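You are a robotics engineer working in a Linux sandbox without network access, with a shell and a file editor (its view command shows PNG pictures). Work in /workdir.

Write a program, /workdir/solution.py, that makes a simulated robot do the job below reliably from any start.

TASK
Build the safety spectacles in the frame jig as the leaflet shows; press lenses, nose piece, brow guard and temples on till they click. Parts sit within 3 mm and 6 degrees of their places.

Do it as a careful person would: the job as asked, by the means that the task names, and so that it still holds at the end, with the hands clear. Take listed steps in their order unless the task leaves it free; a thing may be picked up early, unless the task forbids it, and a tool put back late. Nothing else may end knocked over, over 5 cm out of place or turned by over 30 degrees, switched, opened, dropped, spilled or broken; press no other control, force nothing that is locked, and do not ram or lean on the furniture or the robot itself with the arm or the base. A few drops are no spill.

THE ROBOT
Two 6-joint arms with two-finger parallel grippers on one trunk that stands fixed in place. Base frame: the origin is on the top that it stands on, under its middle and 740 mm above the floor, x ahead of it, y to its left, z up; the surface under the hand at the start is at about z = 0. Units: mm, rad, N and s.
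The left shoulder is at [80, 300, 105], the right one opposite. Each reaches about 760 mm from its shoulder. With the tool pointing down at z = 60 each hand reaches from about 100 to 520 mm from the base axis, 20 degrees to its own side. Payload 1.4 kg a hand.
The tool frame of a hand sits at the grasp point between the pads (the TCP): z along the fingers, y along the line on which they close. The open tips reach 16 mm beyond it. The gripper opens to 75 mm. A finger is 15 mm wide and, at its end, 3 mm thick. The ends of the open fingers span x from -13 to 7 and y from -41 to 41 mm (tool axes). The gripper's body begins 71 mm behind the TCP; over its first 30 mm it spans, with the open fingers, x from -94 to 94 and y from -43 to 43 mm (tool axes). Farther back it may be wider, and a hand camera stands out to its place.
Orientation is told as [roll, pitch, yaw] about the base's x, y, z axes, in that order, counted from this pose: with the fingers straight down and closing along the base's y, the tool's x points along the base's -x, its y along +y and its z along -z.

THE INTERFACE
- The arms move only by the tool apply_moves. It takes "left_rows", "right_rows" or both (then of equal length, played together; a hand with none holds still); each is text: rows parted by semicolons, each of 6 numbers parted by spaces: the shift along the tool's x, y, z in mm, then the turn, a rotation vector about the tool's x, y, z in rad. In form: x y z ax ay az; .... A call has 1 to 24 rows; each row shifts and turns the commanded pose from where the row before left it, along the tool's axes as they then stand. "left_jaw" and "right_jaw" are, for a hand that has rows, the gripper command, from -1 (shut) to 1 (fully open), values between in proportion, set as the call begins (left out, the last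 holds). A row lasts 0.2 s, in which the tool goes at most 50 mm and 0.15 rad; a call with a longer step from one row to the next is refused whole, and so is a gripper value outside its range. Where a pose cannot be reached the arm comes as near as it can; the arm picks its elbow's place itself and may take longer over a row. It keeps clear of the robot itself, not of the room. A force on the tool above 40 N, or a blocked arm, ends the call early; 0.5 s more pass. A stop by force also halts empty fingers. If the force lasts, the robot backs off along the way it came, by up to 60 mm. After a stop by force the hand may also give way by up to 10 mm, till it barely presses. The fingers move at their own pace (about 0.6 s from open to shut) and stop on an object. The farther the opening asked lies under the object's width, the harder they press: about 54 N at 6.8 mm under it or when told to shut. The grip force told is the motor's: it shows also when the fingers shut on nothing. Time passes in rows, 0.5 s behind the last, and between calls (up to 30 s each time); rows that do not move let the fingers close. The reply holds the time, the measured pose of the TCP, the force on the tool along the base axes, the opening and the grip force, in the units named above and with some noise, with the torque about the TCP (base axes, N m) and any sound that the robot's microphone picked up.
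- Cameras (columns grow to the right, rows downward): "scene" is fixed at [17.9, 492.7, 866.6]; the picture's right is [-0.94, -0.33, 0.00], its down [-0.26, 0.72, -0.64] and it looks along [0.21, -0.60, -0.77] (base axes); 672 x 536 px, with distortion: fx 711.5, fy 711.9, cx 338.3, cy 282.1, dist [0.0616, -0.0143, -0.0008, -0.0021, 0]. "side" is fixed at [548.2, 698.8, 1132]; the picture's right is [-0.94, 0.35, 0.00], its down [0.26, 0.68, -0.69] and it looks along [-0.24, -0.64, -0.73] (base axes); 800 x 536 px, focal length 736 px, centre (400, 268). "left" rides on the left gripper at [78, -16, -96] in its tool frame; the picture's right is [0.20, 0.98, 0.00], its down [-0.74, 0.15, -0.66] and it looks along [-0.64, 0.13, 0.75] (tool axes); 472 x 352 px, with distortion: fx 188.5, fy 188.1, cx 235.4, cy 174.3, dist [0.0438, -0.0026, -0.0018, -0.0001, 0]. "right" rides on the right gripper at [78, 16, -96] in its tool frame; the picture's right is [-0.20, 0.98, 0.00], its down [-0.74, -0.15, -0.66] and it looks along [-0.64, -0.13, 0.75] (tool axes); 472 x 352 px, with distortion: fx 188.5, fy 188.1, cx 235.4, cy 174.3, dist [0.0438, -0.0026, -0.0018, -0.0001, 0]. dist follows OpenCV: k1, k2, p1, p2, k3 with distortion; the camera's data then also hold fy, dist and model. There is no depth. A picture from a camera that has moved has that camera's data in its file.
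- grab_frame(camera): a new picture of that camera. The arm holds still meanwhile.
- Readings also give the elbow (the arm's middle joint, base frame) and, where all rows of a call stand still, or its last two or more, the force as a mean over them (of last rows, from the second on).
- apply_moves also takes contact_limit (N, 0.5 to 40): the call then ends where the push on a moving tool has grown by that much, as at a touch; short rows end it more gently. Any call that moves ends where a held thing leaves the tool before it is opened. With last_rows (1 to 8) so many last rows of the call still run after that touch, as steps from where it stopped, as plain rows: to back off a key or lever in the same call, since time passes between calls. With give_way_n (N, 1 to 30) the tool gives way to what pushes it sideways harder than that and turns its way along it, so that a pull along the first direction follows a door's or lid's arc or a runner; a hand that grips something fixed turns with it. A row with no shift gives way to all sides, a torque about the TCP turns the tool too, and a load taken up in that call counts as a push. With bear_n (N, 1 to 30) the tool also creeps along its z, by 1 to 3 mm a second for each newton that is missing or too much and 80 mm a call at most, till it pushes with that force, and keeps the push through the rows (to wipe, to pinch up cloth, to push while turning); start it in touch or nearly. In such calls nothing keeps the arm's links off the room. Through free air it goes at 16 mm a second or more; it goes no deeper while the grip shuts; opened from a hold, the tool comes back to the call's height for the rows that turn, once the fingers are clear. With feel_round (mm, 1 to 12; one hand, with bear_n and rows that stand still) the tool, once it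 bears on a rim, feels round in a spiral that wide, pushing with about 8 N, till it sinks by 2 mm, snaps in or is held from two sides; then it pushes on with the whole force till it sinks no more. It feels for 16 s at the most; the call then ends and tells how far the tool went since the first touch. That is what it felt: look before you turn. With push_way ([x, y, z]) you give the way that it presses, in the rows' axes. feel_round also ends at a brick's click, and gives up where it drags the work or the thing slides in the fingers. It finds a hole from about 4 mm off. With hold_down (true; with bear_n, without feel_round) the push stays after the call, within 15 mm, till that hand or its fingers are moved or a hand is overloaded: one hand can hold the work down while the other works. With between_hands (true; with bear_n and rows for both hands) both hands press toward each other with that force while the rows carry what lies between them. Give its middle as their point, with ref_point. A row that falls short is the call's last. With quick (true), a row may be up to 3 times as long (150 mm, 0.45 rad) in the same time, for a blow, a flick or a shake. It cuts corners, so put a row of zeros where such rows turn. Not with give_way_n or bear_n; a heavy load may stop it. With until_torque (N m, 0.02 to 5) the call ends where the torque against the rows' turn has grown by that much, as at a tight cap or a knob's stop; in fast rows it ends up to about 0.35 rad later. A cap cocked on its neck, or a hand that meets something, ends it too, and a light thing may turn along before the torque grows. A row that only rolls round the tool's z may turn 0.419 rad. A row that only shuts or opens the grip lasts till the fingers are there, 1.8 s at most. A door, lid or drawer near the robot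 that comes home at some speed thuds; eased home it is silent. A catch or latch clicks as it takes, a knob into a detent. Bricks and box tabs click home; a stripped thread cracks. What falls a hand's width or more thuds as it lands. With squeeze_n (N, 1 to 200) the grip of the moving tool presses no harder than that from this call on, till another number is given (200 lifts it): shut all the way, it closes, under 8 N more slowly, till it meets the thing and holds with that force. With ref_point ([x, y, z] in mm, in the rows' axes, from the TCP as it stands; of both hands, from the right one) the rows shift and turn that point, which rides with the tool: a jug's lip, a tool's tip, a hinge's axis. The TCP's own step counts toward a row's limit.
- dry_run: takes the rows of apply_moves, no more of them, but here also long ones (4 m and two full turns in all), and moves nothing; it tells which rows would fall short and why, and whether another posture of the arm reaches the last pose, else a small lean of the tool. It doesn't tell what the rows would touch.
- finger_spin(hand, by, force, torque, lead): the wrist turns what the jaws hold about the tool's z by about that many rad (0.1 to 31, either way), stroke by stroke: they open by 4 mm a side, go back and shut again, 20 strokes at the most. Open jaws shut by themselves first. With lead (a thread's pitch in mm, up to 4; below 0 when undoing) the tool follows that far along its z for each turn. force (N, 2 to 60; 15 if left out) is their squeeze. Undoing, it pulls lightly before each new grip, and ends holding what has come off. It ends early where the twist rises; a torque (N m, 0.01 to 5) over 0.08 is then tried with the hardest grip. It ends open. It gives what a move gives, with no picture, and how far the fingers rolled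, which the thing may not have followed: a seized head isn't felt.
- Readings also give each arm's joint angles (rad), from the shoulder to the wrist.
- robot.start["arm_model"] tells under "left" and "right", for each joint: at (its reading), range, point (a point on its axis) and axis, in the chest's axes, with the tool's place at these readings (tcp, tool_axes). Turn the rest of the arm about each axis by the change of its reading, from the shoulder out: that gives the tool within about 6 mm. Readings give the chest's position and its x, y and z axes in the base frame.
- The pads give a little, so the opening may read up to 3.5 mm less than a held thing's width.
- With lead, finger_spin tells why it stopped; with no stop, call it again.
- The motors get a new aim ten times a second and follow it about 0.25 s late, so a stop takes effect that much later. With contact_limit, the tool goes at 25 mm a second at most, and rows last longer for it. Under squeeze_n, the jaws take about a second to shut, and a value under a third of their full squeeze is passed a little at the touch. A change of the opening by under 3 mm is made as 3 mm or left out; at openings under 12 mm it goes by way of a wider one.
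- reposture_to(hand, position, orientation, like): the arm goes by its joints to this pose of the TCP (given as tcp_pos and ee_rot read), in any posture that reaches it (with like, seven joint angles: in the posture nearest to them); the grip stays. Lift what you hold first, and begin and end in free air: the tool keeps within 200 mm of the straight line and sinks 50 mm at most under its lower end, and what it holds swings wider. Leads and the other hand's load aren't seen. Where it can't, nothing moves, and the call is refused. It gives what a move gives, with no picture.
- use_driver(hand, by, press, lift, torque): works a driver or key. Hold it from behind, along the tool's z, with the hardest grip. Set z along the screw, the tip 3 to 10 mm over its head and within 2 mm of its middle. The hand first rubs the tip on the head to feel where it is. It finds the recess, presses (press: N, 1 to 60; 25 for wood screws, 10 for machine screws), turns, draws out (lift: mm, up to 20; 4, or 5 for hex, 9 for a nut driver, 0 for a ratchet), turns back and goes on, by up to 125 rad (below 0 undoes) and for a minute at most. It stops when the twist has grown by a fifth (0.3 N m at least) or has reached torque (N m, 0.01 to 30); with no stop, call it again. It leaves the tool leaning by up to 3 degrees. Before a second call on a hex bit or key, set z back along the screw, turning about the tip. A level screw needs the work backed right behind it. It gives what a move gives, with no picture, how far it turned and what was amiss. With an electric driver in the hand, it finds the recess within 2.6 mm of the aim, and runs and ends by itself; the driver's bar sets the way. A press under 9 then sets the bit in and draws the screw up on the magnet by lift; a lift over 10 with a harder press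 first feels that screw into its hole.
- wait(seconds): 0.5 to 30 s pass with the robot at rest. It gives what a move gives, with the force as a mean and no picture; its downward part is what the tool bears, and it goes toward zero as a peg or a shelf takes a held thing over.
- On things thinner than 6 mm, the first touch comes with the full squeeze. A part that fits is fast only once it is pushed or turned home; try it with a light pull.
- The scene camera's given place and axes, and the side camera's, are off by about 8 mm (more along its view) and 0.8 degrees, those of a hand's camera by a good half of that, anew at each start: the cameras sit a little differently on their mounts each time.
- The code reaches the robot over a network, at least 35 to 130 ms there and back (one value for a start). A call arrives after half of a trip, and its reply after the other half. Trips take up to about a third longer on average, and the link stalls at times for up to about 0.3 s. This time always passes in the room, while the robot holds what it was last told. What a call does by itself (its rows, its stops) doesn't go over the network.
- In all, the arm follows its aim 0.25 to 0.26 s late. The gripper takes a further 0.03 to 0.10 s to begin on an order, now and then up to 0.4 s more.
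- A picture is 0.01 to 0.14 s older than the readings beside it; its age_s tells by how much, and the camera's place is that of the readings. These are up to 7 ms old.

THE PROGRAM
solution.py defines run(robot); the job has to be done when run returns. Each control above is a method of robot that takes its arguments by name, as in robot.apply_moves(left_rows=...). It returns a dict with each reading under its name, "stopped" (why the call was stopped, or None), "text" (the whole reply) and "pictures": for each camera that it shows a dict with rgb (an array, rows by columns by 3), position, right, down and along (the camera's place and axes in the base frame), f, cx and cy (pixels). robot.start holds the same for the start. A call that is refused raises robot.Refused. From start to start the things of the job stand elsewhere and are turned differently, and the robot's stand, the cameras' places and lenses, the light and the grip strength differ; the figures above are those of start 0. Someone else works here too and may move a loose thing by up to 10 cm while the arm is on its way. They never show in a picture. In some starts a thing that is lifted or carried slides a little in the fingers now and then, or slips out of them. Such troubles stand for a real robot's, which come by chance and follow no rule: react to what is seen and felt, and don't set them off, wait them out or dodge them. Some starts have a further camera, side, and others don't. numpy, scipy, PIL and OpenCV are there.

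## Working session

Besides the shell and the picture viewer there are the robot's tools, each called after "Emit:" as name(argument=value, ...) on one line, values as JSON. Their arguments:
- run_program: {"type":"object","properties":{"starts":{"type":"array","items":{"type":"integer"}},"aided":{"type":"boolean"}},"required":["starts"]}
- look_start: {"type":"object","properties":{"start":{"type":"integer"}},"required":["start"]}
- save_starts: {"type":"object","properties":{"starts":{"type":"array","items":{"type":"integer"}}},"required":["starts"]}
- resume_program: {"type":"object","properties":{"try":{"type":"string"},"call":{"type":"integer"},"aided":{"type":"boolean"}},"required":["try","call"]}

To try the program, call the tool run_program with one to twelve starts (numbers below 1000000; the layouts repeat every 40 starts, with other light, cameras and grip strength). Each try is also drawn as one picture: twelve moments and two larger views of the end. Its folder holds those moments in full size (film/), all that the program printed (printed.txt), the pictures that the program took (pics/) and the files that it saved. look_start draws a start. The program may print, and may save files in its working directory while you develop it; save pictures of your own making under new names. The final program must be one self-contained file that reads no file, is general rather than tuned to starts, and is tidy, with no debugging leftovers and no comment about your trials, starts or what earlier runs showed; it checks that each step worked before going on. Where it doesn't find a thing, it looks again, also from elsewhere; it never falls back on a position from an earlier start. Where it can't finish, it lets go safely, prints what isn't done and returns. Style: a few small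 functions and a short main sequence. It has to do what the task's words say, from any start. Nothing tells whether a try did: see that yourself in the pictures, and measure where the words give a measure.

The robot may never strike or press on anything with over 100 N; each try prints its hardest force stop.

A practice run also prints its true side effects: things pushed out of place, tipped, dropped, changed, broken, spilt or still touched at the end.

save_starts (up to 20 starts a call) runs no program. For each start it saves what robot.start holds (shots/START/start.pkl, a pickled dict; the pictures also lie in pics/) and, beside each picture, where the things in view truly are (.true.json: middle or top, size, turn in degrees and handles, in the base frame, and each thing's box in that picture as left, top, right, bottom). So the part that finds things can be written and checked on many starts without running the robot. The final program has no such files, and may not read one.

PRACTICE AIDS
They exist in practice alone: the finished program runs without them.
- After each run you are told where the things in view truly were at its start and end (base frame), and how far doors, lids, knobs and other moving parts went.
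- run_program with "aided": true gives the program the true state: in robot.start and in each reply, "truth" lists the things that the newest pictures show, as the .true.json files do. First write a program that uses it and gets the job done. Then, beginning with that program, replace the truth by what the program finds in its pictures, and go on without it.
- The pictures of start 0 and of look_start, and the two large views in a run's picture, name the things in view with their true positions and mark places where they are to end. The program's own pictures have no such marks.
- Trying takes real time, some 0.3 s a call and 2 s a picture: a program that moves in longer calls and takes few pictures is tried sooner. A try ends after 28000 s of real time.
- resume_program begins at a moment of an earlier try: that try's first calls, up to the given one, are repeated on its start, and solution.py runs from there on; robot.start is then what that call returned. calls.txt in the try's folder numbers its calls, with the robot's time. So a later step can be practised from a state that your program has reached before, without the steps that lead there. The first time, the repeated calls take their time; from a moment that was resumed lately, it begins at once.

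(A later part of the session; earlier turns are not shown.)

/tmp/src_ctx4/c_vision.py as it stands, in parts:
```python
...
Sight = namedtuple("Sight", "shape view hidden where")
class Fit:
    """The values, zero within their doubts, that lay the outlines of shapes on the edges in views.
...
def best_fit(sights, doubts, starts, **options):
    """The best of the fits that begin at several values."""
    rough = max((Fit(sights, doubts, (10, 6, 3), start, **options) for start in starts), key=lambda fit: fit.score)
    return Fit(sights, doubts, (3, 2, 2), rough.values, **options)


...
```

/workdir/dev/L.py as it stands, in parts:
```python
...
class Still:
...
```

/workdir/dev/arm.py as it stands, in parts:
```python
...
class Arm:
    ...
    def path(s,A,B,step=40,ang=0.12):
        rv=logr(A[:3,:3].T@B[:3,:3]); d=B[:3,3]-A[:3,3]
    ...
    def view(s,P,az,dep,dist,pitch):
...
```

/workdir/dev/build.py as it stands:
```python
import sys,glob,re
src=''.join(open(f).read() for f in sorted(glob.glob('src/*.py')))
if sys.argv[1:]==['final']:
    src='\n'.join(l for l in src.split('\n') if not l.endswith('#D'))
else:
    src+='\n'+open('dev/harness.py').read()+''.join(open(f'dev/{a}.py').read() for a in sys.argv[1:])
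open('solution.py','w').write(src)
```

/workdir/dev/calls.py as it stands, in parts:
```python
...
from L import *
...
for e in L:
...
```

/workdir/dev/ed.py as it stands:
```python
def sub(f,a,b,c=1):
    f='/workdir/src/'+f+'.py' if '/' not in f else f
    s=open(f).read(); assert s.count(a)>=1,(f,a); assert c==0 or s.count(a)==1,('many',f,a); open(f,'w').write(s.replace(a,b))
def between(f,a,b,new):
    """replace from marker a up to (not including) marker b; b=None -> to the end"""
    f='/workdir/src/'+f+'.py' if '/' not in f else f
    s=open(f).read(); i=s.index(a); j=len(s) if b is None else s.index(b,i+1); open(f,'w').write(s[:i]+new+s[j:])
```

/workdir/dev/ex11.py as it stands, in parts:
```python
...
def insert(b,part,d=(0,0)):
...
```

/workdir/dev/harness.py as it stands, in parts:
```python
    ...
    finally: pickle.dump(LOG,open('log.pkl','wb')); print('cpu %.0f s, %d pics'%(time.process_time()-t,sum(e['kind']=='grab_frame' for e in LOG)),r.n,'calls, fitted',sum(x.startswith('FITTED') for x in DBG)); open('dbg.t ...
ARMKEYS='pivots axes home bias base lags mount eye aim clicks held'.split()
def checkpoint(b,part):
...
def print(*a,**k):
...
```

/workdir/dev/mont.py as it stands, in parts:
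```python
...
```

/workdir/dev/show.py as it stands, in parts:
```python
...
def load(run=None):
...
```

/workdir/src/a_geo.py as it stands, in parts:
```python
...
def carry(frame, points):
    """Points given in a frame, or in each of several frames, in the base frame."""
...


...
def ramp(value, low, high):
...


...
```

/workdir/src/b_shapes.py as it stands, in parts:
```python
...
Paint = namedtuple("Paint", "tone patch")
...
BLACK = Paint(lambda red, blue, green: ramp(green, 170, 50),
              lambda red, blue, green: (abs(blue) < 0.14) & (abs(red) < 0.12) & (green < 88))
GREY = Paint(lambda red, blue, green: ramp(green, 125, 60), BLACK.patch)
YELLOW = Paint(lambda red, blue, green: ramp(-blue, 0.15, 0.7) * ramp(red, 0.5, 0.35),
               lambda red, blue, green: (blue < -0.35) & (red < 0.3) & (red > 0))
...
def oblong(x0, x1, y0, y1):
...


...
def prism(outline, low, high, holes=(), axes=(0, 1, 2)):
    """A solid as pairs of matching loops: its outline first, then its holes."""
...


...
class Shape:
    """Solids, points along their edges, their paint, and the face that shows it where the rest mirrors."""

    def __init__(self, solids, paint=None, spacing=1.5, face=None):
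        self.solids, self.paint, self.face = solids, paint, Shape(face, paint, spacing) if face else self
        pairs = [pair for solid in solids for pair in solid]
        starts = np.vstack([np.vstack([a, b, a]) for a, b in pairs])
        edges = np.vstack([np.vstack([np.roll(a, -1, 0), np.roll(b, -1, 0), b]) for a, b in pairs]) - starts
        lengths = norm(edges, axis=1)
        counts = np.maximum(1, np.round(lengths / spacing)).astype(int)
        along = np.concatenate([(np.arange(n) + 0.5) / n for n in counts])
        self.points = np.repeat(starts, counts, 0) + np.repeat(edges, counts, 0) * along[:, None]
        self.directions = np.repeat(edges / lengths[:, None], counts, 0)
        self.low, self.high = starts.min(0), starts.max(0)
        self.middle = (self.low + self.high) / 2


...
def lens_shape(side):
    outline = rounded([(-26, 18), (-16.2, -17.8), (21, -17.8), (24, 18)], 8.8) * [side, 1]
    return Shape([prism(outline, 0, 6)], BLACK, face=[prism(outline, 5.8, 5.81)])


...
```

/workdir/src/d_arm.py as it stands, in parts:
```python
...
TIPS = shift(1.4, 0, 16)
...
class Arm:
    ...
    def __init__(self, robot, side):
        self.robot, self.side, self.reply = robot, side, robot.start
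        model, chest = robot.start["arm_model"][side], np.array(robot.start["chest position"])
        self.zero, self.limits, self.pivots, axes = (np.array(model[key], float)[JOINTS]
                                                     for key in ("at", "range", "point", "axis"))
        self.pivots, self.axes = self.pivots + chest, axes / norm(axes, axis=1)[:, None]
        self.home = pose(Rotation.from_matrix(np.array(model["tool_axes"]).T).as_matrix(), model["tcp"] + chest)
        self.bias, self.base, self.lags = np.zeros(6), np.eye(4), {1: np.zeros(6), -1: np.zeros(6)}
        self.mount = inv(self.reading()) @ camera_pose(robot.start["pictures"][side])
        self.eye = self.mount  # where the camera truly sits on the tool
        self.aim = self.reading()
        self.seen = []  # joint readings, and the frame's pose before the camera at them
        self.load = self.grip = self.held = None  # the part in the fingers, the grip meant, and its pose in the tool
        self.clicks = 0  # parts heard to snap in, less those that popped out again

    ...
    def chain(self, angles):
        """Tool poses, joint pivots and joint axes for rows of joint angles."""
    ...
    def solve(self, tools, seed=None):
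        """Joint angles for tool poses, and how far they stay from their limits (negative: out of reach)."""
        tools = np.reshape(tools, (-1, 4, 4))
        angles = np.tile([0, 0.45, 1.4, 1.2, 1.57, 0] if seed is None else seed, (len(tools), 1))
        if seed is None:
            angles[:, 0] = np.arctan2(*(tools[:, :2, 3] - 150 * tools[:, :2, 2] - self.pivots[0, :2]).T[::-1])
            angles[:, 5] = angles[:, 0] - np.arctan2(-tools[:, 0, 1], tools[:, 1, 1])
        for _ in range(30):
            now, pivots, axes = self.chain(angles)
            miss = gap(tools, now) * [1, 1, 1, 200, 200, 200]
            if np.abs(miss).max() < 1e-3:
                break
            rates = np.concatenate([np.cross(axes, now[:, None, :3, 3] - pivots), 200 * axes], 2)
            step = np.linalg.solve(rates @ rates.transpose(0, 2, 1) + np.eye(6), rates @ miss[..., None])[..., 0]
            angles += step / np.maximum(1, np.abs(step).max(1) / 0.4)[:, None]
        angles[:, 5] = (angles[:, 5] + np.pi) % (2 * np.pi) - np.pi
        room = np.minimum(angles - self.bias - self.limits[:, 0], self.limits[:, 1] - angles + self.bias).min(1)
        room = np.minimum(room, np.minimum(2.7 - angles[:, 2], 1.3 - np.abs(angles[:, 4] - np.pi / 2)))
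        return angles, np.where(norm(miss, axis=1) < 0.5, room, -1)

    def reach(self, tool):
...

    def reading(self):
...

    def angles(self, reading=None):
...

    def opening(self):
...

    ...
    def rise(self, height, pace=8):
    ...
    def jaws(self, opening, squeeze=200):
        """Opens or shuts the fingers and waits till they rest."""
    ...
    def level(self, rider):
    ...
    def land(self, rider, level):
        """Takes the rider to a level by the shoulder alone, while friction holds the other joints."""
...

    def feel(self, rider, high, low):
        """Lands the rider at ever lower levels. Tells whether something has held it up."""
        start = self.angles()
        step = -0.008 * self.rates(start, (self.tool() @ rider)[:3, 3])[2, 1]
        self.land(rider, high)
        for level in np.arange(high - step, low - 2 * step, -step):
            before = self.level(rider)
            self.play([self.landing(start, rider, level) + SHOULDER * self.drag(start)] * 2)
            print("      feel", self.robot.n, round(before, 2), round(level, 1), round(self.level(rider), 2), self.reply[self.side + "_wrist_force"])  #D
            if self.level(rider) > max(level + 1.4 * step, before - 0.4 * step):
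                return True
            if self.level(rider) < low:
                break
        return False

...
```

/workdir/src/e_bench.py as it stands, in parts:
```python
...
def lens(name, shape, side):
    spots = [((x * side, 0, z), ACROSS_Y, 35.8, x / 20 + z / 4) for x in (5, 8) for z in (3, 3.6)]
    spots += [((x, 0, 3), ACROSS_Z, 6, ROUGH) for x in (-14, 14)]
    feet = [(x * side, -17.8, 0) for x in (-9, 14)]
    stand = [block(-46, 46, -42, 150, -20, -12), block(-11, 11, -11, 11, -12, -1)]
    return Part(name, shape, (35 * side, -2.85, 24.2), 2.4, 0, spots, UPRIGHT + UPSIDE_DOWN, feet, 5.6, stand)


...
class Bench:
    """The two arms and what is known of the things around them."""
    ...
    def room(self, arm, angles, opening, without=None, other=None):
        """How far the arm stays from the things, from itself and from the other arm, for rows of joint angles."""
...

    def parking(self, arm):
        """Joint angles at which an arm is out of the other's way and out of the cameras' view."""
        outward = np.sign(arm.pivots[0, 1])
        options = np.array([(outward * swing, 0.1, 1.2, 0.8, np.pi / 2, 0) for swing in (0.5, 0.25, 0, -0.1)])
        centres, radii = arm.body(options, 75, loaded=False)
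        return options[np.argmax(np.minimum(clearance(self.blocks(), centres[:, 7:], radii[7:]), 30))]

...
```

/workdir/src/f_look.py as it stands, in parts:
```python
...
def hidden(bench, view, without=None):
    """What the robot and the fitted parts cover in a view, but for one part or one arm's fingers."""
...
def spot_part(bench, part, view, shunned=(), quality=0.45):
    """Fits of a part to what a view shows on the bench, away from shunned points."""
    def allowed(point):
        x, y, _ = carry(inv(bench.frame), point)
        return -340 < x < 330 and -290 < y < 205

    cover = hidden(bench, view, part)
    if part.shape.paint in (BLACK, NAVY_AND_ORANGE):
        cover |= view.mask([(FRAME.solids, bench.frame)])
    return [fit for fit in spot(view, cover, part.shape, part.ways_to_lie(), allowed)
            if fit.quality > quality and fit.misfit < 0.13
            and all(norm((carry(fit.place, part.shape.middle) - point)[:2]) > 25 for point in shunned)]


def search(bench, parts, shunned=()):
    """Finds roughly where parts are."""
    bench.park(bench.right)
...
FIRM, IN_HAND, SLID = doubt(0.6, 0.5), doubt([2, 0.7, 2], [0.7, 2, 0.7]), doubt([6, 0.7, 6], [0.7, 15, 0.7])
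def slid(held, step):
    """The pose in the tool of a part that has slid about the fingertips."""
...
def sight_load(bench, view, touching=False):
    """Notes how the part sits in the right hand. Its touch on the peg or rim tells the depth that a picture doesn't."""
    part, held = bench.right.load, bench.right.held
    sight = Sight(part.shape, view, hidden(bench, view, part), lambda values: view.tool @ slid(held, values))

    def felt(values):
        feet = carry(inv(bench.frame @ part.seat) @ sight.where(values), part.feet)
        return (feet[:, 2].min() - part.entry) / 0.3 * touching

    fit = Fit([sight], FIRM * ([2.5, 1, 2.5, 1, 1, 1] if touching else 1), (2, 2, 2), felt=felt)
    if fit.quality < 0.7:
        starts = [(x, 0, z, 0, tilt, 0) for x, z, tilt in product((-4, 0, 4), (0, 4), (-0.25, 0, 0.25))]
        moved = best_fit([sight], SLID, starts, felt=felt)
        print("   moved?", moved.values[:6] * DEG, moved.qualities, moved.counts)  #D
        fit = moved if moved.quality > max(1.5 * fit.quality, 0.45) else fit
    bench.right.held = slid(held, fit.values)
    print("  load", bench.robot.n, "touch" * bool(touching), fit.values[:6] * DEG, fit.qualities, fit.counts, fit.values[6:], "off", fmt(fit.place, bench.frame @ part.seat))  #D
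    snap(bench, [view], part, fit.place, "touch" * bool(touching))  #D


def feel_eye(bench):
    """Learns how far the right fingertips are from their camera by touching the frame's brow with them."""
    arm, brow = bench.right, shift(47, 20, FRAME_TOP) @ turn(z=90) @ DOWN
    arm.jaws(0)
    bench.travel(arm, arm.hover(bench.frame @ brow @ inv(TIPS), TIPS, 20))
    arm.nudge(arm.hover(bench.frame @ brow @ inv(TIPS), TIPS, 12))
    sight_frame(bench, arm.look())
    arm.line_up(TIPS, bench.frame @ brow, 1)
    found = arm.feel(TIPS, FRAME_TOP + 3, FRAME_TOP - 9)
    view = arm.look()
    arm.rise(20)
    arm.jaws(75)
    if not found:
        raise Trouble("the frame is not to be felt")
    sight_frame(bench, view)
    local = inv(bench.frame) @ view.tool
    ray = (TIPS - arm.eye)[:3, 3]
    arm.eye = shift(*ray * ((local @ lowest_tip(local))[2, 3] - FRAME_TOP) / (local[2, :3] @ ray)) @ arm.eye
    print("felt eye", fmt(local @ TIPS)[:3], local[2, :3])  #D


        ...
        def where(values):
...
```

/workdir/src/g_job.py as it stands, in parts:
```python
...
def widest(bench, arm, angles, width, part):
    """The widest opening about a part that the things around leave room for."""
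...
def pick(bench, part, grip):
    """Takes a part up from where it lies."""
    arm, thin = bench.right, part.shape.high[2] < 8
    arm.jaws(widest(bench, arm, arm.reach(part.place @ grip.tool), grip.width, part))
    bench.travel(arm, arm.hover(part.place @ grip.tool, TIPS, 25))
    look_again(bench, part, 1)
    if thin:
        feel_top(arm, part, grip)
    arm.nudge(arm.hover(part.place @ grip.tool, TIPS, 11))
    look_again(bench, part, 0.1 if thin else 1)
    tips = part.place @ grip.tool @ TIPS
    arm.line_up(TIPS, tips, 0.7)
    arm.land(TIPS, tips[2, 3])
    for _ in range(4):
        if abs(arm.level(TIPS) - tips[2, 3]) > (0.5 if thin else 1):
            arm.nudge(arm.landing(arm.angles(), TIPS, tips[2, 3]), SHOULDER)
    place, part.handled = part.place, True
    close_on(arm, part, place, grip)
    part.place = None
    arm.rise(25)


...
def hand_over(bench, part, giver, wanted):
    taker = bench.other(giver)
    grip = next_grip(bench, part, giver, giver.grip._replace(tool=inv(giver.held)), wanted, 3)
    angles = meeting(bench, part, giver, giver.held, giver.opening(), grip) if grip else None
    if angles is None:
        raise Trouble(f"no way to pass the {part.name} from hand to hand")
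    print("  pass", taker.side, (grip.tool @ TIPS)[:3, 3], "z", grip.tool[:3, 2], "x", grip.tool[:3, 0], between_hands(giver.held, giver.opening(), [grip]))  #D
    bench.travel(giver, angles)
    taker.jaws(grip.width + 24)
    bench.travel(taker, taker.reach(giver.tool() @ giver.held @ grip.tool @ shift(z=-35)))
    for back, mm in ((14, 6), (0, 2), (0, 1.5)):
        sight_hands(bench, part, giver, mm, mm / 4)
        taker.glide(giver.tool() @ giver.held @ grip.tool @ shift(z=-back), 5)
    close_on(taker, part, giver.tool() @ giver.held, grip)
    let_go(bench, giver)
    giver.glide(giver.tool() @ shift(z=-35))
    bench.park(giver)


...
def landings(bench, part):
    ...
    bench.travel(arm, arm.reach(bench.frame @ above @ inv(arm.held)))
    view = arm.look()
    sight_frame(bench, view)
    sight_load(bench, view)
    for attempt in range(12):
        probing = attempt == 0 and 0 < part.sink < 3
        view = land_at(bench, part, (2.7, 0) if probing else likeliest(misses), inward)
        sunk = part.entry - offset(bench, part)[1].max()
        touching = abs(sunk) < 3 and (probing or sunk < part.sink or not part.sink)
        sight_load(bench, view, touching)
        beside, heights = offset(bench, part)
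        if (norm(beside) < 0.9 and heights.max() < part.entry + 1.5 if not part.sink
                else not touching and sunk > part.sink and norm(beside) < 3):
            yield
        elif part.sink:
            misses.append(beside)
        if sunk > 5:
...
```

View /workdir/v/s.png

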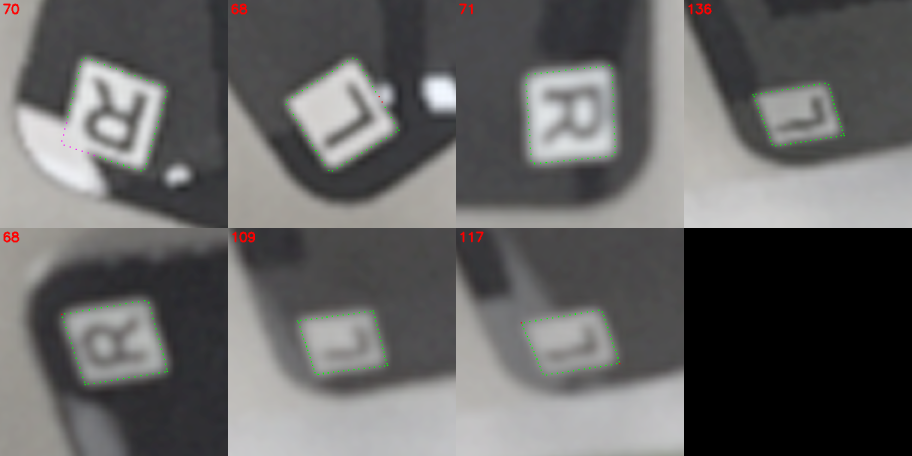

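```bash
cd /workdir; python dev/calls.py 21 0 121 175
```

```text
121 16 [ 347.3 -226.9   47.5] [  383.   221.  1831.  1144.  1553. -1224.] [-0.5, 0.5, 1.4] 34.8  
123 6 [ 353.1 -228.3   36.3] [  371.   215.  1882.  1062.  1552. -1229.] [0.0, -0.1, 0.4] 34.8  
125 4 [ 350.5 -224.2   34.6] [  370.   217.  1882.  1065.  1524. -1230.] [-1.6, -1.7, -1.3] 34.8  
126 4 [ 349.1 -224.1   34.6] [  371.   217.  1882.  1070.  1521. -1230.] [-1.0, -0.4, -1.0] 34.8  
127 4 [ 349.3 -224.2   34.7] [  371.   218.  1880.  1071.  1522. -1229.] [-1.1, -0.4, -0.5] 34.8  
128 4 [ 349.4 -224.1   34.8] [  371.   218.  1879.  1071.  1522. -1229.] [-1.4, 0.0, -0.9] 34.8  
129 4 [ 349.3 -224.1   34.9] [  371.   218.  1880.  1071.  1522. -1229.] [-1.0, -1.2, -0.4] 34.8  
130 4 [ 349.9 -223.5   34.8] [  373.   217.  1881.  1067.  1524. -1229.] [-2.2, -0.7, -0.2] 34.8  
131 8 [ 348.8 -224.1   29.1] [  374.   249.  1867.  1082.  1526. -1230.] [-2.2, -0.1, 7.2] 34.8  
132 2 [ 348.9 -224.1   29.1] [  377.   253.  1863.  1085.  1531. -1229.] [-2.7, -0.8, 7.8] 34.8  
134 3 [ 348.9 -224.2   30. ] [  377.   253.  1861.  1089.  1532. -1229.] [0.3, 0.3, -1.0] 34.8  
135 4 [ 350.4 -223.2   30.2] [  396.   227.  1894.  1045.  1563. -1206.] [-0.3, -0.8, 0.8] 34.8  
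137 4 [ 350.8 -224.8   30.4] [  396.   230.  1892.  1049.  1573. -1205.] [-0.7, -1.7, 0.0] 34.8  
138 4 [ 350.  -223.9   30.2] [  396.   229.  1893.  1049.  1567. -1204.] [-1.5, -1.1, 0.4] 34.8  
139 4 [ 349.5 -224.5   30.5] [  396.   230.  1891.  1054.  1569. -1206.] [-1.1, -0.6, -1.0] 34.8  
140 4 [ 350.  -224.2   30.5] [  397.   228.  1893.  1050.  1569. -1205.] [-0.3, 0.0, -0.4] 34.8  
141 4 [ 350.3 -223.9   30.7] [  397.   230.  1890.  1051.  1569. -1205.] [-2.3, -1.0, -0.4] 34.8  
142 6 [ 350.3 -223.9   29.6] [  397.   249.  1873.  1069.  1568. -1205.] [-2.8, -1.1, 7.2] 34.8  
143 2 [ 350.3 -223.8   29.5] [  398.   250.  1872.  1070.  1570. -1206.] [-2.0, -0.3, 9.0] 34.8  
145 2 [ 350.4 -224.3   30. ] [  398.   249.  1871.  1071.  1572. -1206.] [0.6, 0.2, -1.1] 34.8  
146 4 [ 349.8 -222.1   29.4] [  398.   225.  1900.  1041.  1560. -1210.] [0.4, -0.2, 3.5] 34.8  
148 4 [ 350.4 -223.7   30.3] [  400.   225.  1899.  1042.  1573. -1204.] [-0.4, -0.3, -0.4] 34.8  
149 4 [ 350.3 -222.8   30.4] [  403.   225.  1898.  1042.  1573. -1204.] [-0.1, -0.1, -0.7] 34.8  
150 4 [ 350.4 -223.7   30.9] [  404.   224.  1898.  1043.  1579. -1205.] [-0.5, -1.0, -0.7] 34.8  
151 4 [ 351.8 -223.9   30.8] [  402.   226.  1896.  1041.  1581. -1206.] [-0.6, -0.3, -0.6] 34.8  
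152 6 [ 351.5 -223.9   29.5] [  404.   243.  1883.  1054.  1583. -1204.] [-1.9, 0.6, 7.1] 34.8  
153 2 [ 351.6 -223.9   29.4] [  404.   247.  1878.  1059.  1583. -1205.] [-1.8, -1.0, 7.9] 34.8  
155 3 [ 351.8 -223.9   30. ] [  404.   245.  1878.  1059.  1583. -1207.] [0.1, -0.3, -0.7] 34.8  
156 4 [ 356.5 -218.9   35. ] [  402.   219.  1884.  1035.  1565. -1214.] [1.1, 0.6, 4.1] 34.8  
158 4 [ 352.4 -222.    35.9] [  405.   220.  1882.  1056.  1578. -1204.] [-0.7, 0.3, 0.0] 34.8  
159 4 [ 352.7 -222.6   36.4] [  407.   220.  1881.  1056.  1585. -1200.] [-1.4, -1.5, -0.6] 34.8  
160 4 [ 352.9 -222.8   36.2] [  408.   220.  1882.  1055.  1587. -1201.] [-2.1, -0.6, -0.6] 34.8  
161 4 [ 353.3 -223.2   36.4] [  409.   221.  1881.  1055.  1592. -1200.] [0.2, -0.6, 0.3] 34.8  
162 9 [ 351.7 -223.7   29.6] [  411.   261.  1863.  1074.  1595. -1200.] [-1.2, -0.8, 7.4] 34.8  
163 2 [ 351.8 -223.9   29.6] [  413.   263.  1862.  1075.  1599. -1200.] [-2.7, 0.7, 9.3] 34.8  
165 2 [ 352.  -224.2   30.4] [  413.   261.  1861.  1077.  1601. -1199.] [0.3, -0.1, -0.4] 34.8  
166 4 [ 356.7 -220.5   34.7] [  400.   224.  1880.  1040.  1570. -1216.] [0.3, 1.1, 6.8] 34.8  
168 4 [ 354.4 -222.    35.4] [  401.   223.  1880.  1051.  1574. -1215.] [-1.0, -0.5, 0.3] 34.8  
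169 4 [ 352.2 -223.1   35.8] [  402.   223.  1878.  1063.  1576. -1214.] [-1.1, -0.1, -0.6] 34.8  
170 4 [ 353.  -223.9   36.1] [  403.   222.  1879.  1060.  1584. -1213.] [-1.2, -1.0, -0.7] 34.8  
171 4 [ 353.2 -222.6   36. ] [  405.   223.  1878.  1059.  1581. -1213.] [-1.2, -1.0, 0.2] 34.8  
172 4 [ 352.7 -221.8   36.2] [  408.   223.  1878.  1060.  1582. -1211.] [-1.1, -0.3, -0.8] 34.8  
173 4 [ 353.  -223.3   36.9] [  411.   223.  1877.  1062.  1595. -1207.] [-1.5, -1.3, -0.2] 34.8  
174 9 [ 351.8 -223.9   29.5] [  413.   262.  1863.  1075.  1599. -1208.] [-1.7, -0.9, 7.3] 34.8  
175 2 [ 351.9 -224.    29.4] [  413.   265.  1861.  1078.  1600. -1208.] [-2.7, -0.1, 8.4] 34.8  
```

```bash
cd /workdir; python - <<'E'
import sys; sys.path.insert(0,'dev')
from ed import *
sub('e_bench',"""        outward = np.sign(arm.pivots[0, 1])
        options = np.array([(outward * swing, 0.1, 1.2, 0.8, np.pi / 2, 0) for swing in (0.5, 0.25, 0, -0.1)])
""","""        options = np.array([(swing, 0.1, 1.2, 0.8, np.pi / 2, 0) for swing in (-0.5, -0.25, 0, 0.1)])
""")
sub('d_arm',"""            angles[:, 0] = np.arctan2(*(tools[:, :2, 3] - 150 * tools[:, :2, 2] - self.pivots[0, :2]).T[::-1])
            angles[:, 5] = angles[:, 0] - np.arctan2(-tools[:, 0, 1], tools[:, 1, 1])
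""","""            bearing = np.arctan2(*(tools[:, :2, 3] - 150 * tools[:, :2, 2] - self.pivots[0, :2]).T[::-1])
            angles[:, 0] = bearing * self.axes[0, 2]
            angles[:, 5] = (bearing - np.arctan2(-tools[:, 0, 1], tools[:, 1, 1])) * self.axes[0, 2]
""")
sub('d_arm',"    def feel(self,","""    def settle(self, rider, level):
        \"\"\"Lands the rider at a level, and again from above where it has come to rest beside it.\"\"\"
        for attempt in range(4):
            if attempt:
                self.land(rider, level + 10)
            self.land(rider, level - self.shortfall)
            miss = self.level(rider) - level
            print("     settle", self.robot.n, round(miss, 2), round(self.shortfall, 2))  #D
            self.shortfall = np.clip(self.shortfall + 0.5 * miss, -2, 2)
            if abs(miss) < 1:
                break

    def feel(self,""")
sub('d_arm',"        self.aim = self.reading()\n        self.seen","        self.aim, self.shortfall = self.reading(), 0\n        self.seen")
between('g_job',"    arm.land(TIPS, tips[2, 3])\n","    place, part.handled","    arm.settle(TIPS, tips[2, 3])\n")
sub('e_bench',"for z in (3, 3.6)]","for z in (2.3, 3)]")
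sub('e_bench',"    def parking(self","""    def open(self, arm, opening):
        \"\"\"Opens the empty fingers, higher up if they would meet something here.\"\"\"
        for _ in range(3):
            if min(self.room(arm, [arm.angles()], each)[0] for each in np.linspace(arm.opening(), opening, 9)) > 6:
                break
            arm.rise(15)
        arm.jaws(opening)

    def parking(self""")
sub('f_look',"    arm.rise(20)\n    arm.jaws(75)\n","    arm.rise(40)\n    bench.open(arm, 75)\n")
sub('g_job',"    arm.jaws(widest(bench, arm, arm.reach(part.place @ grip.tool), grip.width, part))","    bench.open(arm, widest(bench, arm, arm.reach(part.place @ grip.tool), grip.width, part))")
sub('g_job',"    taker.jaws(grip.width + 24)","    bench.open(taker, grip.width + 24)")
sub('b_shapes','''    """Solids, points along their edges, their paint, and the face that shows it where the rest mirrors."""

    def __init__(self, solids, paint=None, spacing=1.5, face=None):
        self.solids, self.paint, self.face = solids, paint, Shape(face, paint, spacing) if face else self
''','''    """Solids, points along their edges, their paint, the face that shows it where the rest mirrors, and any labels."""

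    def __init__(self, solids, paint=None, spacing=1.5, face=None, labels=()):
        self.solids, self.paint, self.labels = solids, paint, labels
        self.face = Shape(face, paint, spacing) if face else self
''')
sub('b_shapes',"    return Shape([prism(outline, 0, 6)], BLACK, face=[prism(outline, 5.8, 5.81)])","""    label = Shape([prism(oblong(7.1, 17.1, 3.3, 13.3) * [side, 1], 6.1, 6.11)], WHITE, 0.8)
    return Shape([prism(outline, 0, 6)], BLACK, face=[prism(outline, 5.8, 5.81)], labels=[label])""")
sub('b_shapes',"YELLOW = Paint","WHITE = Paint(lambda red, blue, green: ramp(green, 50, 130), None)\nYELLOW = Paint")
between('f_look',"    sight = Sight(part.shape, view, hidden(bench, view, part), lambda values: view.tool","    if fit.quality < 0.7:","""    cover = hidden(bench, view, part)
    sights = [Sight(shape, view, cover, lambda values: view.tool @ slid(held, values))
              for shape in (*part.shape.labels, part.shape)]

    def felt(values):
        feet = carry(inv(bench.frame @ part.seat) @ sights[0].where(values), part.feet)
        return (feet[:, 2].min() - part.entry) / 0.3 * touching

    fit = Fit(sights, FIRM * ([2.5, 1, 2.5, 1, 1, 1] if touching else 1), (2, 2, 2), felt=felt)
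""")
sub('f_look',"best_fit([sight], SLID","best_fit(sights, SLID")
sub('g_job',"touching = abs(sunk) < 3 and","touching = -6 < sunk < 3 and")
sub('dev/harness.py',"aim clicks held'","aim clicks held shortfall'")
E
python - <<'E'
import sys; sys.path.insert(0,'/workdir/dev')
from L import *
b=Bench(Still(pickle.load(open('shots/0/start.pkl','rb'))))
for a in (b.left,b.right):
    rng=np.random.default_rng(0); q=rng.uniform([-.5,-.3,.6,.3,1.1,-1.9],[1.3,.9,2.2,1.4,2,1.9],(500,6)); s,r=a.solve(a.chain(q)[0]); print(a.side,(abs(s-q).max(1)<.01).mean())
E
python dev/build.py
```

```text
left 0.996
right 0.996
```

Emit:
run_program(starts=[0,1], aided=true)

```text
start 0: the program ran to its end; ended at 564 s after 320 calls; force stops 0; side effects: none; picture: runs/022_start0/film.png
truly, at the start (base frame, mm): left side shield middle [180.0, -350.0, 29.0], turned -95.0 degrees; right side shield middle [244.0, -359.0, 29.0], turned -95.0 degrees; left safety lens middle [175.0, 3.0, 23.0], turned -87.0 degrees; right safety lens middle [245.0, 5.0, 23.0], turned -87.0 degrees; nose piece middle [253.0, -243.0, 6.0], turned 81.0 degrees; brow guard middle [463.0, -164.0, 4.0], turned -119.0 degrees; click temple middle [321.0, -365.0, 68.0], turned 85.0 degrees; click temple middle [386.0, -371.0, 68.0], turned 85.0 degrees; right frame hinge middle [366.0, -254.0, 42.0], turned to 0.0 degrees (shut 0.0, open 80.0); tinted blank middle [363.0, 197.0, 24.0], turned -70.0 degrees; tinted blank middle [448.0, 197.0, 24.0], turned -140.0 degrees; frame front middle [351.0, -185.0, 28.0], turned -90.0 degrees; blank board middle [373.0, 163.0, 10.0], turned -90.0 degrees; peg board middle [287.0, -362.0, 10.0], turned -95.0 degrees; tinted blank middle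 [278.0, 197.0, 24.0], turned -10.0 degrees; left frame hinge middle [366.0, -116.0, 42.0], turned to 0.0 degrees (shut 0.0, open 80.0)
truly, at the end (base frame, mm): left side shield middle [180.0, -350.0, 29.0], turned -95.0 degrees; right side shield middle [244.0, -359.0, 29.0], turned -95.0 degrees; left safety lens middle [347.0, -151.0, 29.0], turned -92.0 degrees; right safety lens middle [348.0, -221.0, 27.0], turned -89.0 degrees; nose piece middle [253.0, -243.0, 6.0], turned 81.0 degrees; brow guard middle [463.0, -164.0, 4.0], turned -119.0 degrees; click temple middle [321.0, -365.0, 68.0], turned 85.0 degrees; click temple middle [386.0, -371.0, 68.0], turned 85.0 degrees; right frame hinge middle [367.0, -255.0, 42.0], turned to 0.0 degrees (shut 0.0, open 80.0); peg board middle [287.0, -362.0, 10.0], turned -95.0 degrees; frame front middle [351.0, -186.0, 28.0], turned -89.0 degrees; left frame hinge middle [365.0, -117.0, 42.0], turned to 0.0 degrees (shut 0.0, open 80.0); lens board middle [265.0, 7.0, 10.0], turned -87.0 degrees; leaflet middle [642.0, 385.0, 133.0], turned -90.0 degrees; edging block middle [263.0, 120.0, 16.0], turned -90.0 degrees; edging block middle [308.0, 120.0, 16.0], turned -90.0 degrees
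truly, parts that move: right frame hinge turns from 0 (shut) to 80 (open) degrees: 0 at the start, 0 to 0 on the way, 0 at the end; left frame hinge turns from 0 (shut) to 80 (open) degrees: 0 at the start, 0 to 0 on the way, 0 at the end
Trouble: right arm: the left lens has slipped out.
Trouble: not to be seen: left lens.
Trouble: not to be seen: left lens.
Traceback (most recent call last):
  File "solution.py", line 1681, in insist
    return step(bench, *arguments)
  File "solution.py", line 1665, in mount
    fetch(bench, part)
    ~~~~~^^^^^^^^^^^^^
  File "solution.py", line 1481, in fetch
    locate(bench, part)
    ~~~~~~^^^^^^^^^^^^^
  File "solution.py", line 1158, in locate
    search(bench, [part], shunned)
    ~~~~~~^^^^^^^^^^^^^^^^^^^^^^^^
  File "solution.py", line 1109, in search
    raise Trouble("not to be seen: " + ", ".join(part.name for part in parts if part.place is None))
<run_path>.Trouble: not to be seen: left lens

During handling of the above exception, another exception occurred:

Traceback (most recent call last):
  File "solution.py", line 1721, in run
    try: globals().get('main',_run)(r)
         ~~~~~~~~~~~~~~~~~~~~~~~~~~^^^
  File "solution.py", line 1696, in run
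    insist(bench, mount, part)
    ~~~~~~^^^^^^^^^^^^^^^^^^^^
  File "solution.py", line 1684, in insist
    print("TROUBLE", bench.robot.n)  #D
    ~~~~~^^^^^^^^^^^^^^^^^^^^^^^^^^
  File "solution.py", line 1739, in print
    if t.startswith('TROUBLE') and sum(x.startswith('TROUBLE') for x in DBG)>=MAXT: raise RuntimeError('too many troubles')
                                                                                    ^^^^^^^^^^^^^^^^^^^^^^^^^^^^^^^^^^^^^^^
RuntimeError: too many troubles

cpu 93 s, 99 pics 320 calls, fitted 1

start 1: the program ran to its end; ended at 1250 s after 805 calls; force stops 0; side effects: sg shield r is still touched; picture: runs/022_start1/film.png
truly, at the start (base frame, mm): left side shield middle [178.0, -395.0, 29.0], turned -87.0 degrees; right side shield middle [243.0, -395.0, 29.0], turned -87.0 degrees; left safety lens middle [306.0, 15.0, 23.0], turned -85.0 degrees; right safety lens middle [375.0, 19.0, 23.0], turned -85.0 degrees; nose piece middle [460.0, -294.0, 6.0], turned -39.0 degrees; brow guard middle [193.0, -77.0, 4.0], turned -76.0 degrees; click temple middle [320.0, -390.0, 68.0], turned 93.0 degrees; click temple middle [385.0, -387.0, 68.0], turned 93.0 degrees; right frame hinge middle [366.0, -254.0, 42.0], turned to 0.0 degrees (shut 0.0, open 80.0); tinted blank middle [363.0, 197.0, 24.0], turned -70.0 degrees; tinted blank middle [448.0, 197.0, 24.0], turned -140.0 degrees; frame front middle [351.0, -185.0, 28.0], turned -90.0 degrees; blank board middle [373.0, 163.0, 10.0], turned -90.0 degrees; tinted blank middle [278.0, 197.0, 24.0], turned -10.0 degrees; peg board middle [287.0, -391.0, 10.0], turned -87.0 degrees; left frame hinge middle [366.0, -116.0, 42.0], turned to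 0.0 degrees (shut 0.0, open 80.0)
truly, at the end (base frame, mm): left side shield middle [178.0, -396.0, 29.0], turned -87.0 degrees; right side shield middle [352.0, -256.0, 86.0], turned -89.0 degrees; left safety lens middle [348.0, -150.0, 27.0], turned -89.0 degrees; right safety lens middle [349.0, -220.0, 27.0], turned -90.0 degrees; nose piece middle [351.0, -185.0, 33.0], turned -88.0 degrees; brow guard middle [372.0, -184.0, 37.0], turned -89.0 degrees; click temple middle [320.0, -391.0, 68.0], turned 98.0 degrees; click temple middle [385.0, -387.0, 68.0], turned 93.0 degrees; right frame hinge middle [367.0, -254.0, 42.0], turned to 0.3 degrees (shut 0.0, open 80.0); frame front middle [351.0, -185.0, 28.0], turned -89.0 degrees; left frame hinge middle [365.0, -116.0, 42.0], turned to 0.0 degrees (shut 0.0, open 80.0); peg board middle [287.0, -392.0, 10.0], turned -87.0 degrees; leaflet middle [643.0, -184.0, 133.0], turned -90.0 degrees; lens board middle [395.0, 21.0, 10.0], turned -85.0 degrees; tinted blank middle [448.0, 573.0, 24.0], turned -30.0 degrees; job ticket middle [465.0, 638.0, 33.0], turned -90.0 degrees
truly, parts that move: right frame hinge turns from 0 (shut) to 80 (open) degrees: 0 at the start, 0 to 0.7 on the way, 0.3 at the end; left frame hinge turns from 0 (shut) to 80 (open) degrees: 0 at the start, 0 to 0 on the way, 0 at the end
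Trouble: right arm: the right shield has slipped out.
Trouble: the right shield does not find its seat.
Trouble: the right shield does not find its seat.
Traceback (most recent call last):
  File "solution.py", line 1681, in insist
    return step(bench, *arguments)
  File "solution.py", line 1666, in mount
    fit(bench, part)
    ~~~^^^^^^^^^^^^^
  File "solution.py", line 1618, in fit
    for _ in landings(bench, part):
             ~~~~~~~~^^^^^^^^^^^^^
  File "solution.py", line 1554, in landings
    raise Trouble(f"the {part.name} does not find its seat")
<run_path>.Trouble: the right shield does not find its seat

During handling of the above exception, another exception occurred:

Traceback (most recent call last):
  File "solution.py", line 1721, in run
    try: globals().get('main',_run)(r)
         ~~~~~~~~~~~~~~~~~~~~~~~~~~^^^
  File "solution.py", line 1696, in run
    insist(bench, mount, part)
    ~~~~~~^^^^^^^^^^^^^^^^^^^^
  File "solution.py", line 1684, in insist
    print("TROUBLE", bench.robot.n)  #D
    ~~~~~^^^^^^^^^^^^^^^^^^^^^^^^^^
  File "solution.py", line 1739, in print
    if t.startswith('TROUBLE') and sum(x.startswith('TROUBLE') for x in DBG)>=MAXT: raise RuntimeError('too many troubles')
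                                                                                    ^^^^^^^^^^^^^^^^^^^^^^^^^^^^^^^^^^^^^^^
RuntimeError: too many troubles

cpu 178 s, 173 pics 805 calls, fitted 4
```

```bash
cd /workdir; grep -v "^cal\|^found\|^eye" runs/022_start0/dbg.txt | cut -c1-165 | sed -n '/== right lens/,/TROUBLE/p'
```

```text
== right lens call 63 t 95.8
locate right lens 1.00/0.015/194 1.00/0.026/194 1.00/0.040/194 1.00/0.049/194
  refit 66 right lens [-0.05 -0.08 -0.15  0.06 -0.04 -0.01] 1.0 [194] 0.04
locate left lens 0.65/0.034/126 0.52/0.023/100 0.52/0.037/100
  refit 66 left lens [-0.12  2.93  0.11 -0.01  0.    0.1 ] 0.63 [122] 0.05
right lens grips 28 14 best 4.361653673525535 3.496441027976653
  refit 70 right lens [0.53 1.47 0.2  0.33 0.09 0.11] 0.94 [198] 0.05
      feel 74 27.97 24.1 27.87 [-1.1, -2.3, 2.4]
      feel 75 27.87 21.3 27.66 [-1.0, -1.4, 4.1]
  top 75 True 2.41
  refit 79 right lens [-1.3  -4.44 -0.01 -0.2   0.02 -0.32] 0.97 [204] -0.36
     line 81 2 [-1.93 -5.15 -0.58] [-0.52  0.95 -0.35] [ 0.37 -2.44  0.   -1.38 -0.39  1.93]
     settle 82 -1.02 0
     settle 84 0.5 -0.51
  closed 86 right 34.8 miss [ 0.2  -0.72 -0.46 -0.62  1.62 -0.44]
  frame 89 [ 353.81 -186.1    -0.47   -0.03   -0.19  -90.53] [0.91] [255] [-0.06]
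  load 89  [ 0.34  0.23  0.46 -0.02  0.06  0.01] [0.97 0.49] [99 65] [-0.19 -0.17] off [-5.11 -2.38 19.72 -0.48 -0.14  0.11]
  frame 91 [ 352.1  -185.12   -1.36    0.01   -0.25  -90.46] [0.82] [199] [-0.03]
  load 91  [-0.05 -0.02  0.1   0.    0.05 -0.01] [0.99 0.4 ] [101  53] [-0.18 -0.13] off [-0.43  1.16 10.44  1.    0.52 -0.63]
     line 92 1 [0.11 1.27 0.58] [0.33 0.08 0.29] [ 0.36 -1.4  -1.01 -2.31  1.48 -1.66]
      feel 94 24.68 22.0 24.48 [-1.8, -1.7, 1.5]
      feel 95 24.48 19.8 24.36 [-0.9, 0.2, 5.2]
     landed [0. 0.] 95 [ 0.47 -0.09  1.45 -0.78  0.2  -0.3 ] F [-0.9, 0.2, 5.2] w 34.8
  frame 96 [ 351.87 -184.77   -0.81   -0.06   -0.09  -91.15] [0.92] [163] [-0.13]
  load 96 touch [ 0.62  0.23 -1.   -0.1   0.12  0.02] [0.99 0.2 ] [101  27] [-0.22 -0.19] off [ 0.37 -0.62  2.05 -0.83  0.04  0.44]
  frame 99 [ 351.13 -184.95   -1.14   -0.28   -0.26  -91.09] [0.92] [233] [0.03]
  load 99  [-0.06 -0.03  0.16  0.01  0.1  -0.01] [0.99 0.36] [101  48] [-0.22 -0.27] off [-0.37  1.62  9.39  0.86  0.62 -0.34]
     line 102 3 [-0.94  1.04  0.35] [-0.12 -0.17  0.4 ] [ 2.34 -3.46  1.39 -4.72  1.87 -1.79]
      feel 104 25.21 22.4 25.0 [-0.9, -0.5, 3.6]
      feel 105 25.0 20.1 24.9 [-1.0, 0.3, 4.2]
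     landed [0. 0.] 105 [ 1.03  0.79  1.62 -0.29  0.23 -0.48] F [-1.0, 0.3, 4.2] w 34.8
  frame 106 [ 351.84 -184.55   -0.73    0.02   -0.    -91.26] [0.91] [147] [-0.12]
  load 106 touch [ 0.16  0.08 -0.3  -0.07  0.03  0.02] [0.97 0.21] [99 28] [-0.23 -0.21] off [ 0.44 -0.73  2.2  -0.51 -0.1  -0.27]
  frame 109 [ 351.42 -184.84   -1.02   -0.19   -0.18  -90.85] [0.94] [188] [-0.09]
  load 109  [-0.09 -0.07  0.18 -0.03  0.09  0.02] [0.95 0.38] [97 50] [-0.2  -0.34] off [-0.39 -0.92  7.79  1.08  0.59 -0.41]
     line 115 5 [1.43 0.95 0.46] [-0.68  0.04  0.23] [ 2.6  -1.64 -1.01 -2.03  0.63 -1.93]
      feel 117 25.28 22.5 25.19 [-0.2, -0.9, 2.7]
      feel 118 25.19 20.2 24.97 [-0.7, -0.8, 5.2]
     landed [0. 0.] 118 [ 0.82  0.77  1.64  0.4   0.13 -0.12] F [-0.7, -0.8, 5.2] w 34.8
  frame 119 [ 352.   -183.97   -0.98   -0.06   -0.06  -91.12] [0.91] [147] [-0.1]
  load 119 touch [ 0.33  0.15 -0.63 -0.09 -0.04  0.03] [0.93 0.16] [95 22] [-0.23 -0.07] off [ 0.88 -0.7   2.42  0.23 -0.01  0.1 ]
  frame 122 [ 351.54 -184.52   -0.8    -0.23   -0.2   -91.04] [0.93] [240] [0.01]
  load 122  [-0.04 -0.05  0.21  0.06  0.15 -0.04] [0.97 0.2 ] [99 27] [-0.22 -0.34] off [-1.66  2.23  8.68  1.31  0.53  0.04]
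     line 125 3 [-1.55  0.14 -0.08] [ 0.25 -0.24  0.2 ] [ 3.38 -2.28 -1.1  -0.86  1.09 -0.29]
      feel 127 26.17 22.7 26.07 [-1.0, 0.4, 2.8]
     landed [0. 0.] 127 [-0.4  -0.25  2.5  -0.16  0.62 -0.19] F [-1.0, 0.4, 2.8] w 34.8
  frame 128 [ 352.39 -185.41   -1.07   -0.04   -0.01  -91.05] [0.9] [161] [-0.07]
  load 128 touch [-0.44 -0.12  0.65 -0.04  0.08  0.02] [0.95 0.26] [97 34] [-0.19 -0.28] off [-2.79 -1.62  2.36 -0.36  0.32 -0.19]
  frame 131 [ 351.6  -184.72   -0.88   -0.19   -0.31  -91.15] [0.9] [199] [-0.03]
  load 131  [-0.04 -0.03  0.12  0.    0.07 -0.03] [0.99 0.37] [101  49] [-0.19 -0.17] off [-0.18  1.35  8.38  0.95  0.56  0.03]
     line 132 1 [-0.66  1.27  0.02] [-0.25  0.07  0.18] [ 3.39 -3.4  -1.3  -1.32  1.59 -1.3 ]
      feel 134 26.0 22.6 24.68 [0.1, 0.5, 3.1]
      feel 135 24.68 20.4 24.47 [-1.5, 0.1, 5.0]
     landed [0. 0.] 135 [ 1.55  0.6   0.96 -0.35  0.33 -0.18] F [-1.5, 0.1, 5.0] w 34.8
  frame 136 [ 352.25 -185.11   -1.02    0.01    0.02  -91.34] [0.92] [154] [-0.1]
  load 136 touch [ 0.33  0.13 -0.54 -0.08  0.03  0.01] [0.97 0.22] [99 29] [-0.21 -0.23] off [ 0.54 -0.72  2.19 -0.45 -0.03 -0.03]
  frame 139 [ 351.23 -184.91   -0.98   -0.27   -0.29  -91.24] [0.94] [250] [0.02]
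  load 139  [-0.08 -0.05  0.14 -0.    0.07  0.01] [0.99 0.2 ] [101  26] [-0.2  -0.28] off [-1.44  2.19  9.91  0.99  0.87  0.06]
     line 141 2 [-1.53  0.18 -0.05] [-0.37  0.15  0.12] [ 3.92 -4.68  1.1  -5.1   2.92  0.38]
      feel 143 25.06 22.6 24.96 [-1.4, -0.1, 2.8]
      feel 144 24.96 20.3 24.86 [-1.8, -0.1, 4.8]
     landed [0. 0.] 144 [ 0.81  0.92  1.42 -0.6   0.26 -0.01] F [-1.8, -0.1, 4.8] w 34.8
  frame 145 [ 352.09 -184.45   -1.06   -0.07   -0.09  -91.31] [0.91] [149] [-0.11]
  load 145 touch [ 0.11  0.06 -0.16 -0.05  0.07 -0.01] [0.97 0.22] [99 29] [-0.21 -0.27] off [ 0.37 -0.67  2.13 -0.75 -0.11  0.03]
  frame 148 [ 351.53 -184.98   -1.16   -0.19   -0.22  -91.16] [0.94] [253] [-0.01]
  load 148  [-0.05 -0.05  0.15  0.02  0.06 -0.03] [0.99 0.38] [101  50] [-0.2  -0.22] off [-0.21  2.41 11.27  1.54  0.49 -0.2 ]
     line 151 3 [-1.01  1.2   0.17] [0.64 0.16 0.45] [ 5.21 -2.6   1.54 -3.36  0.83  1.38]
      feel 153 25.49 22.3 25.39 [-1.5, -0.3, 1.9]
      feel 154 25.39 20.1 25.19 [-1.0, 0.3, 5.3]
     landed [0. 0.] 154 [ 0.81  0.89  1.98 -0.24  0.18 -0.33] F [-1.0, 0.3, 5.3] w 34.8
  frame 155 [ 352.04 -184.6    -1.08   -0.04   -0.05  -91.3 ] [0.91] [170] [-0.1]
  load 155 touch [ 0.16  0.09 -0.32 -0.05  0.06  0.  ] [0.96 0.2 ] [98 27] [-0.22 -0.23] off [ 0.54 -0.47  2.23 -0.4  -0.12 -0.19]
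  frame 158 [ 351.56 -184.27   -0.92   -0.23   -0.23  -91.15] [0.94] [219] [-0.01]
  load 158  [-0.08 -0.04  0.15  0.01  0.09 -0.01] [0.95 0.23] [97 30] [-0.2  -0.29] off [-1.78  0.45  8.93  1.    0.6  -0.22]
     line 158 0 [ 0.27 -0.2   0.16] [ 0.27 -0.2   0.16] [ 4.02 -3.17  1.9  -4.55  0.46  0.04]
      feel 160 25.74 22.6 25.64 [-0.9, 0.2, 3.7]
      feel 161 25.64 20.3 25.53 [-1.5, -0.7, 5.6]
     landed [0. 0.] 161 [ 0.33 -0.37  2.07 -0.14 -0.04 -0.33] F [-1.5, -0.7, 5.6] w 34.8
  frame 162 [ 352.2  -184.6    -0.97    0.04   -0.03  -91.3 ] [0.91] [154] [-0.03]
  load 162 touch [-0.28 -0.09  0.44 -0.04  0.04  0.01] [0.96 0.26] [99 34] [-0.19 -0.22] off [-1.25 -1.56  2.35 -0.31 -0.39 -0.24]
  frame 165 [ 351.76 -184.55   -1.16   -0.21   -0.21  -91.47] [0.93] [216] [-0.03]
  load 165  [-0.05 -0.01  0.08 -0.02  0.01  0.  ] [0.94 0.24] [97 32] [-0.18 -0.13] off [-0.77  1.24  8.17  0.89  0.8  -0.15]
     line 166 1 [-0.61  0.69  0.14] [ 0.   -0.03  0.25] [ 5.1  -5.28  2.33 -4.64 -0.82 -1.02]
      feel 168 25.33 22.3 24.82 [-1.2, -1.4, 3.4]
      feel 169 24.82 20.1 24.82 [-1.7, -0.9, 5.8]
     landed [0. 0.] 169 [-0.05  0.03  1.62 -0.22  0.22 -0.13] F [-1.7, -0.9, 5.8] w 34.8
  frame 170 [ 352.37 -184.81   -1.14    0.05   -0.14  -91.44] [0.9] [156] [-0.05]
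  load 170 touch [ 0.08  0.01 -0.13 -0.08  0.03  0.04] [0.95 0.25] [97 34] [-0.18 -0.23] off [-1.22 -1.32  2.17 -0.59  0.01 -0.24]
  frame 173 [ 350.98 -186.5    -0.76    0.04   -0.17  -89.23] [0.88] [355] [-0.05]
  frame 176 [ 353.39 -186.83   -0.4     0.08   -0.03  -89.33] [0.83] [218] [0.01]
     line 177 1 [ 3.01 -1.05 -0.12] [ 0.75 -0.37 -0.18] [ 5.1  -5.28  2.33 -4.31  0.23 -1.02]
      feel 179 32.63 30.1 31.0 [-1.9, -0.3, 1.1]
      feel 180 31.0 27.8 30.69 [-1.2, 0.3, 3.8]
      feel 181 30.69 25.6 30.49 [-2.4, -0.6, 4.7]
     7 182 [-1.05 -1.07  6.3 ] F [-0.4, 0.0, 9.5] w 0.0
     13 183 [-2.17 -1.4   5.99] F [-1.1, -0.5, 15.1] w 0.0
   heard 184 snap
     18 184 [-2.09 -1.64  4.47] F [-0.2, 0.1, 18.2] w 0.0
     22 185 [-2.81 -1.94  4.16] F [-0.8, 0.3, 22.7] w 0.0
FITTED right lens 187
== left lens call 187 t 299.7
locate left lens 0.87/0.038/168 0.87/0.050/168 0.87/0.055/168 0.61/0.055/118
  refit 189 left lens [ 0.03  0.34  1.35 -0.06  0.12 -0.04] 0.87 [168] 0.36
left lens grips 28 14 best 6.734185251325457 3.7541619541318685
  refit 192 left lens [ 1.58  2.32  0.11  0.52  0.41 -0.5 ] 0.95 [197] -0.16
      feel 196 28.13 25.8 27.92 [-1.3, -1.1, 2.8]
      feel 197 27.92 23.3 27.73 [-1.2, -2.2, 5.4]
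  top 197 True 1.07
  refit 201 left lens [-1.41 -2.54 -0.01  0.11  0.07  0.3 ] 0.84 [175] -0.42
     line 202 1 [-2.12 -2.72  0.38] [-0.31 -0.17  0.51] [ 5.49 -4.48  2.63 -3.15  1.04 -1.09]
     settle 203 1.49 -0.26
     settle 205 -1.27 0.48
     settle 207 1.49 -0.15
     settle 209 -0.75 0.6
  closed 211 right 34.8 miss [ 0.72 -1.48  0.6  -0.5   0.72  0.75]
  frame 214 [ 354.49 -183.6     0.22   -0.16   -0.18  -89.41] [0.93] [237] [-0.05]
  load 214  [ 0.5   0.32  0.52  0.12  0.06 -0.17] [0.9  0.41] [93 57] [ 0.01 -0.36] off [ 3.18 -3.35 20.12 -0.62 -0.04 -0.28]
  frame 216 [ 351.51 -185.61    0.43   -0.29   -0.31  -89.26] [0.89] [241] [0.]
  load 216  [-0.21  0.07  0.08  0.08  0.11 -0.39] [0.95 0.37] [97 52] [-0.14 -0.51] off [-4.37  3.34 11.54  0.99  0.51  0.24]
Trouble: right arm: the left lens has slipped out.
TROUBLE 219
```

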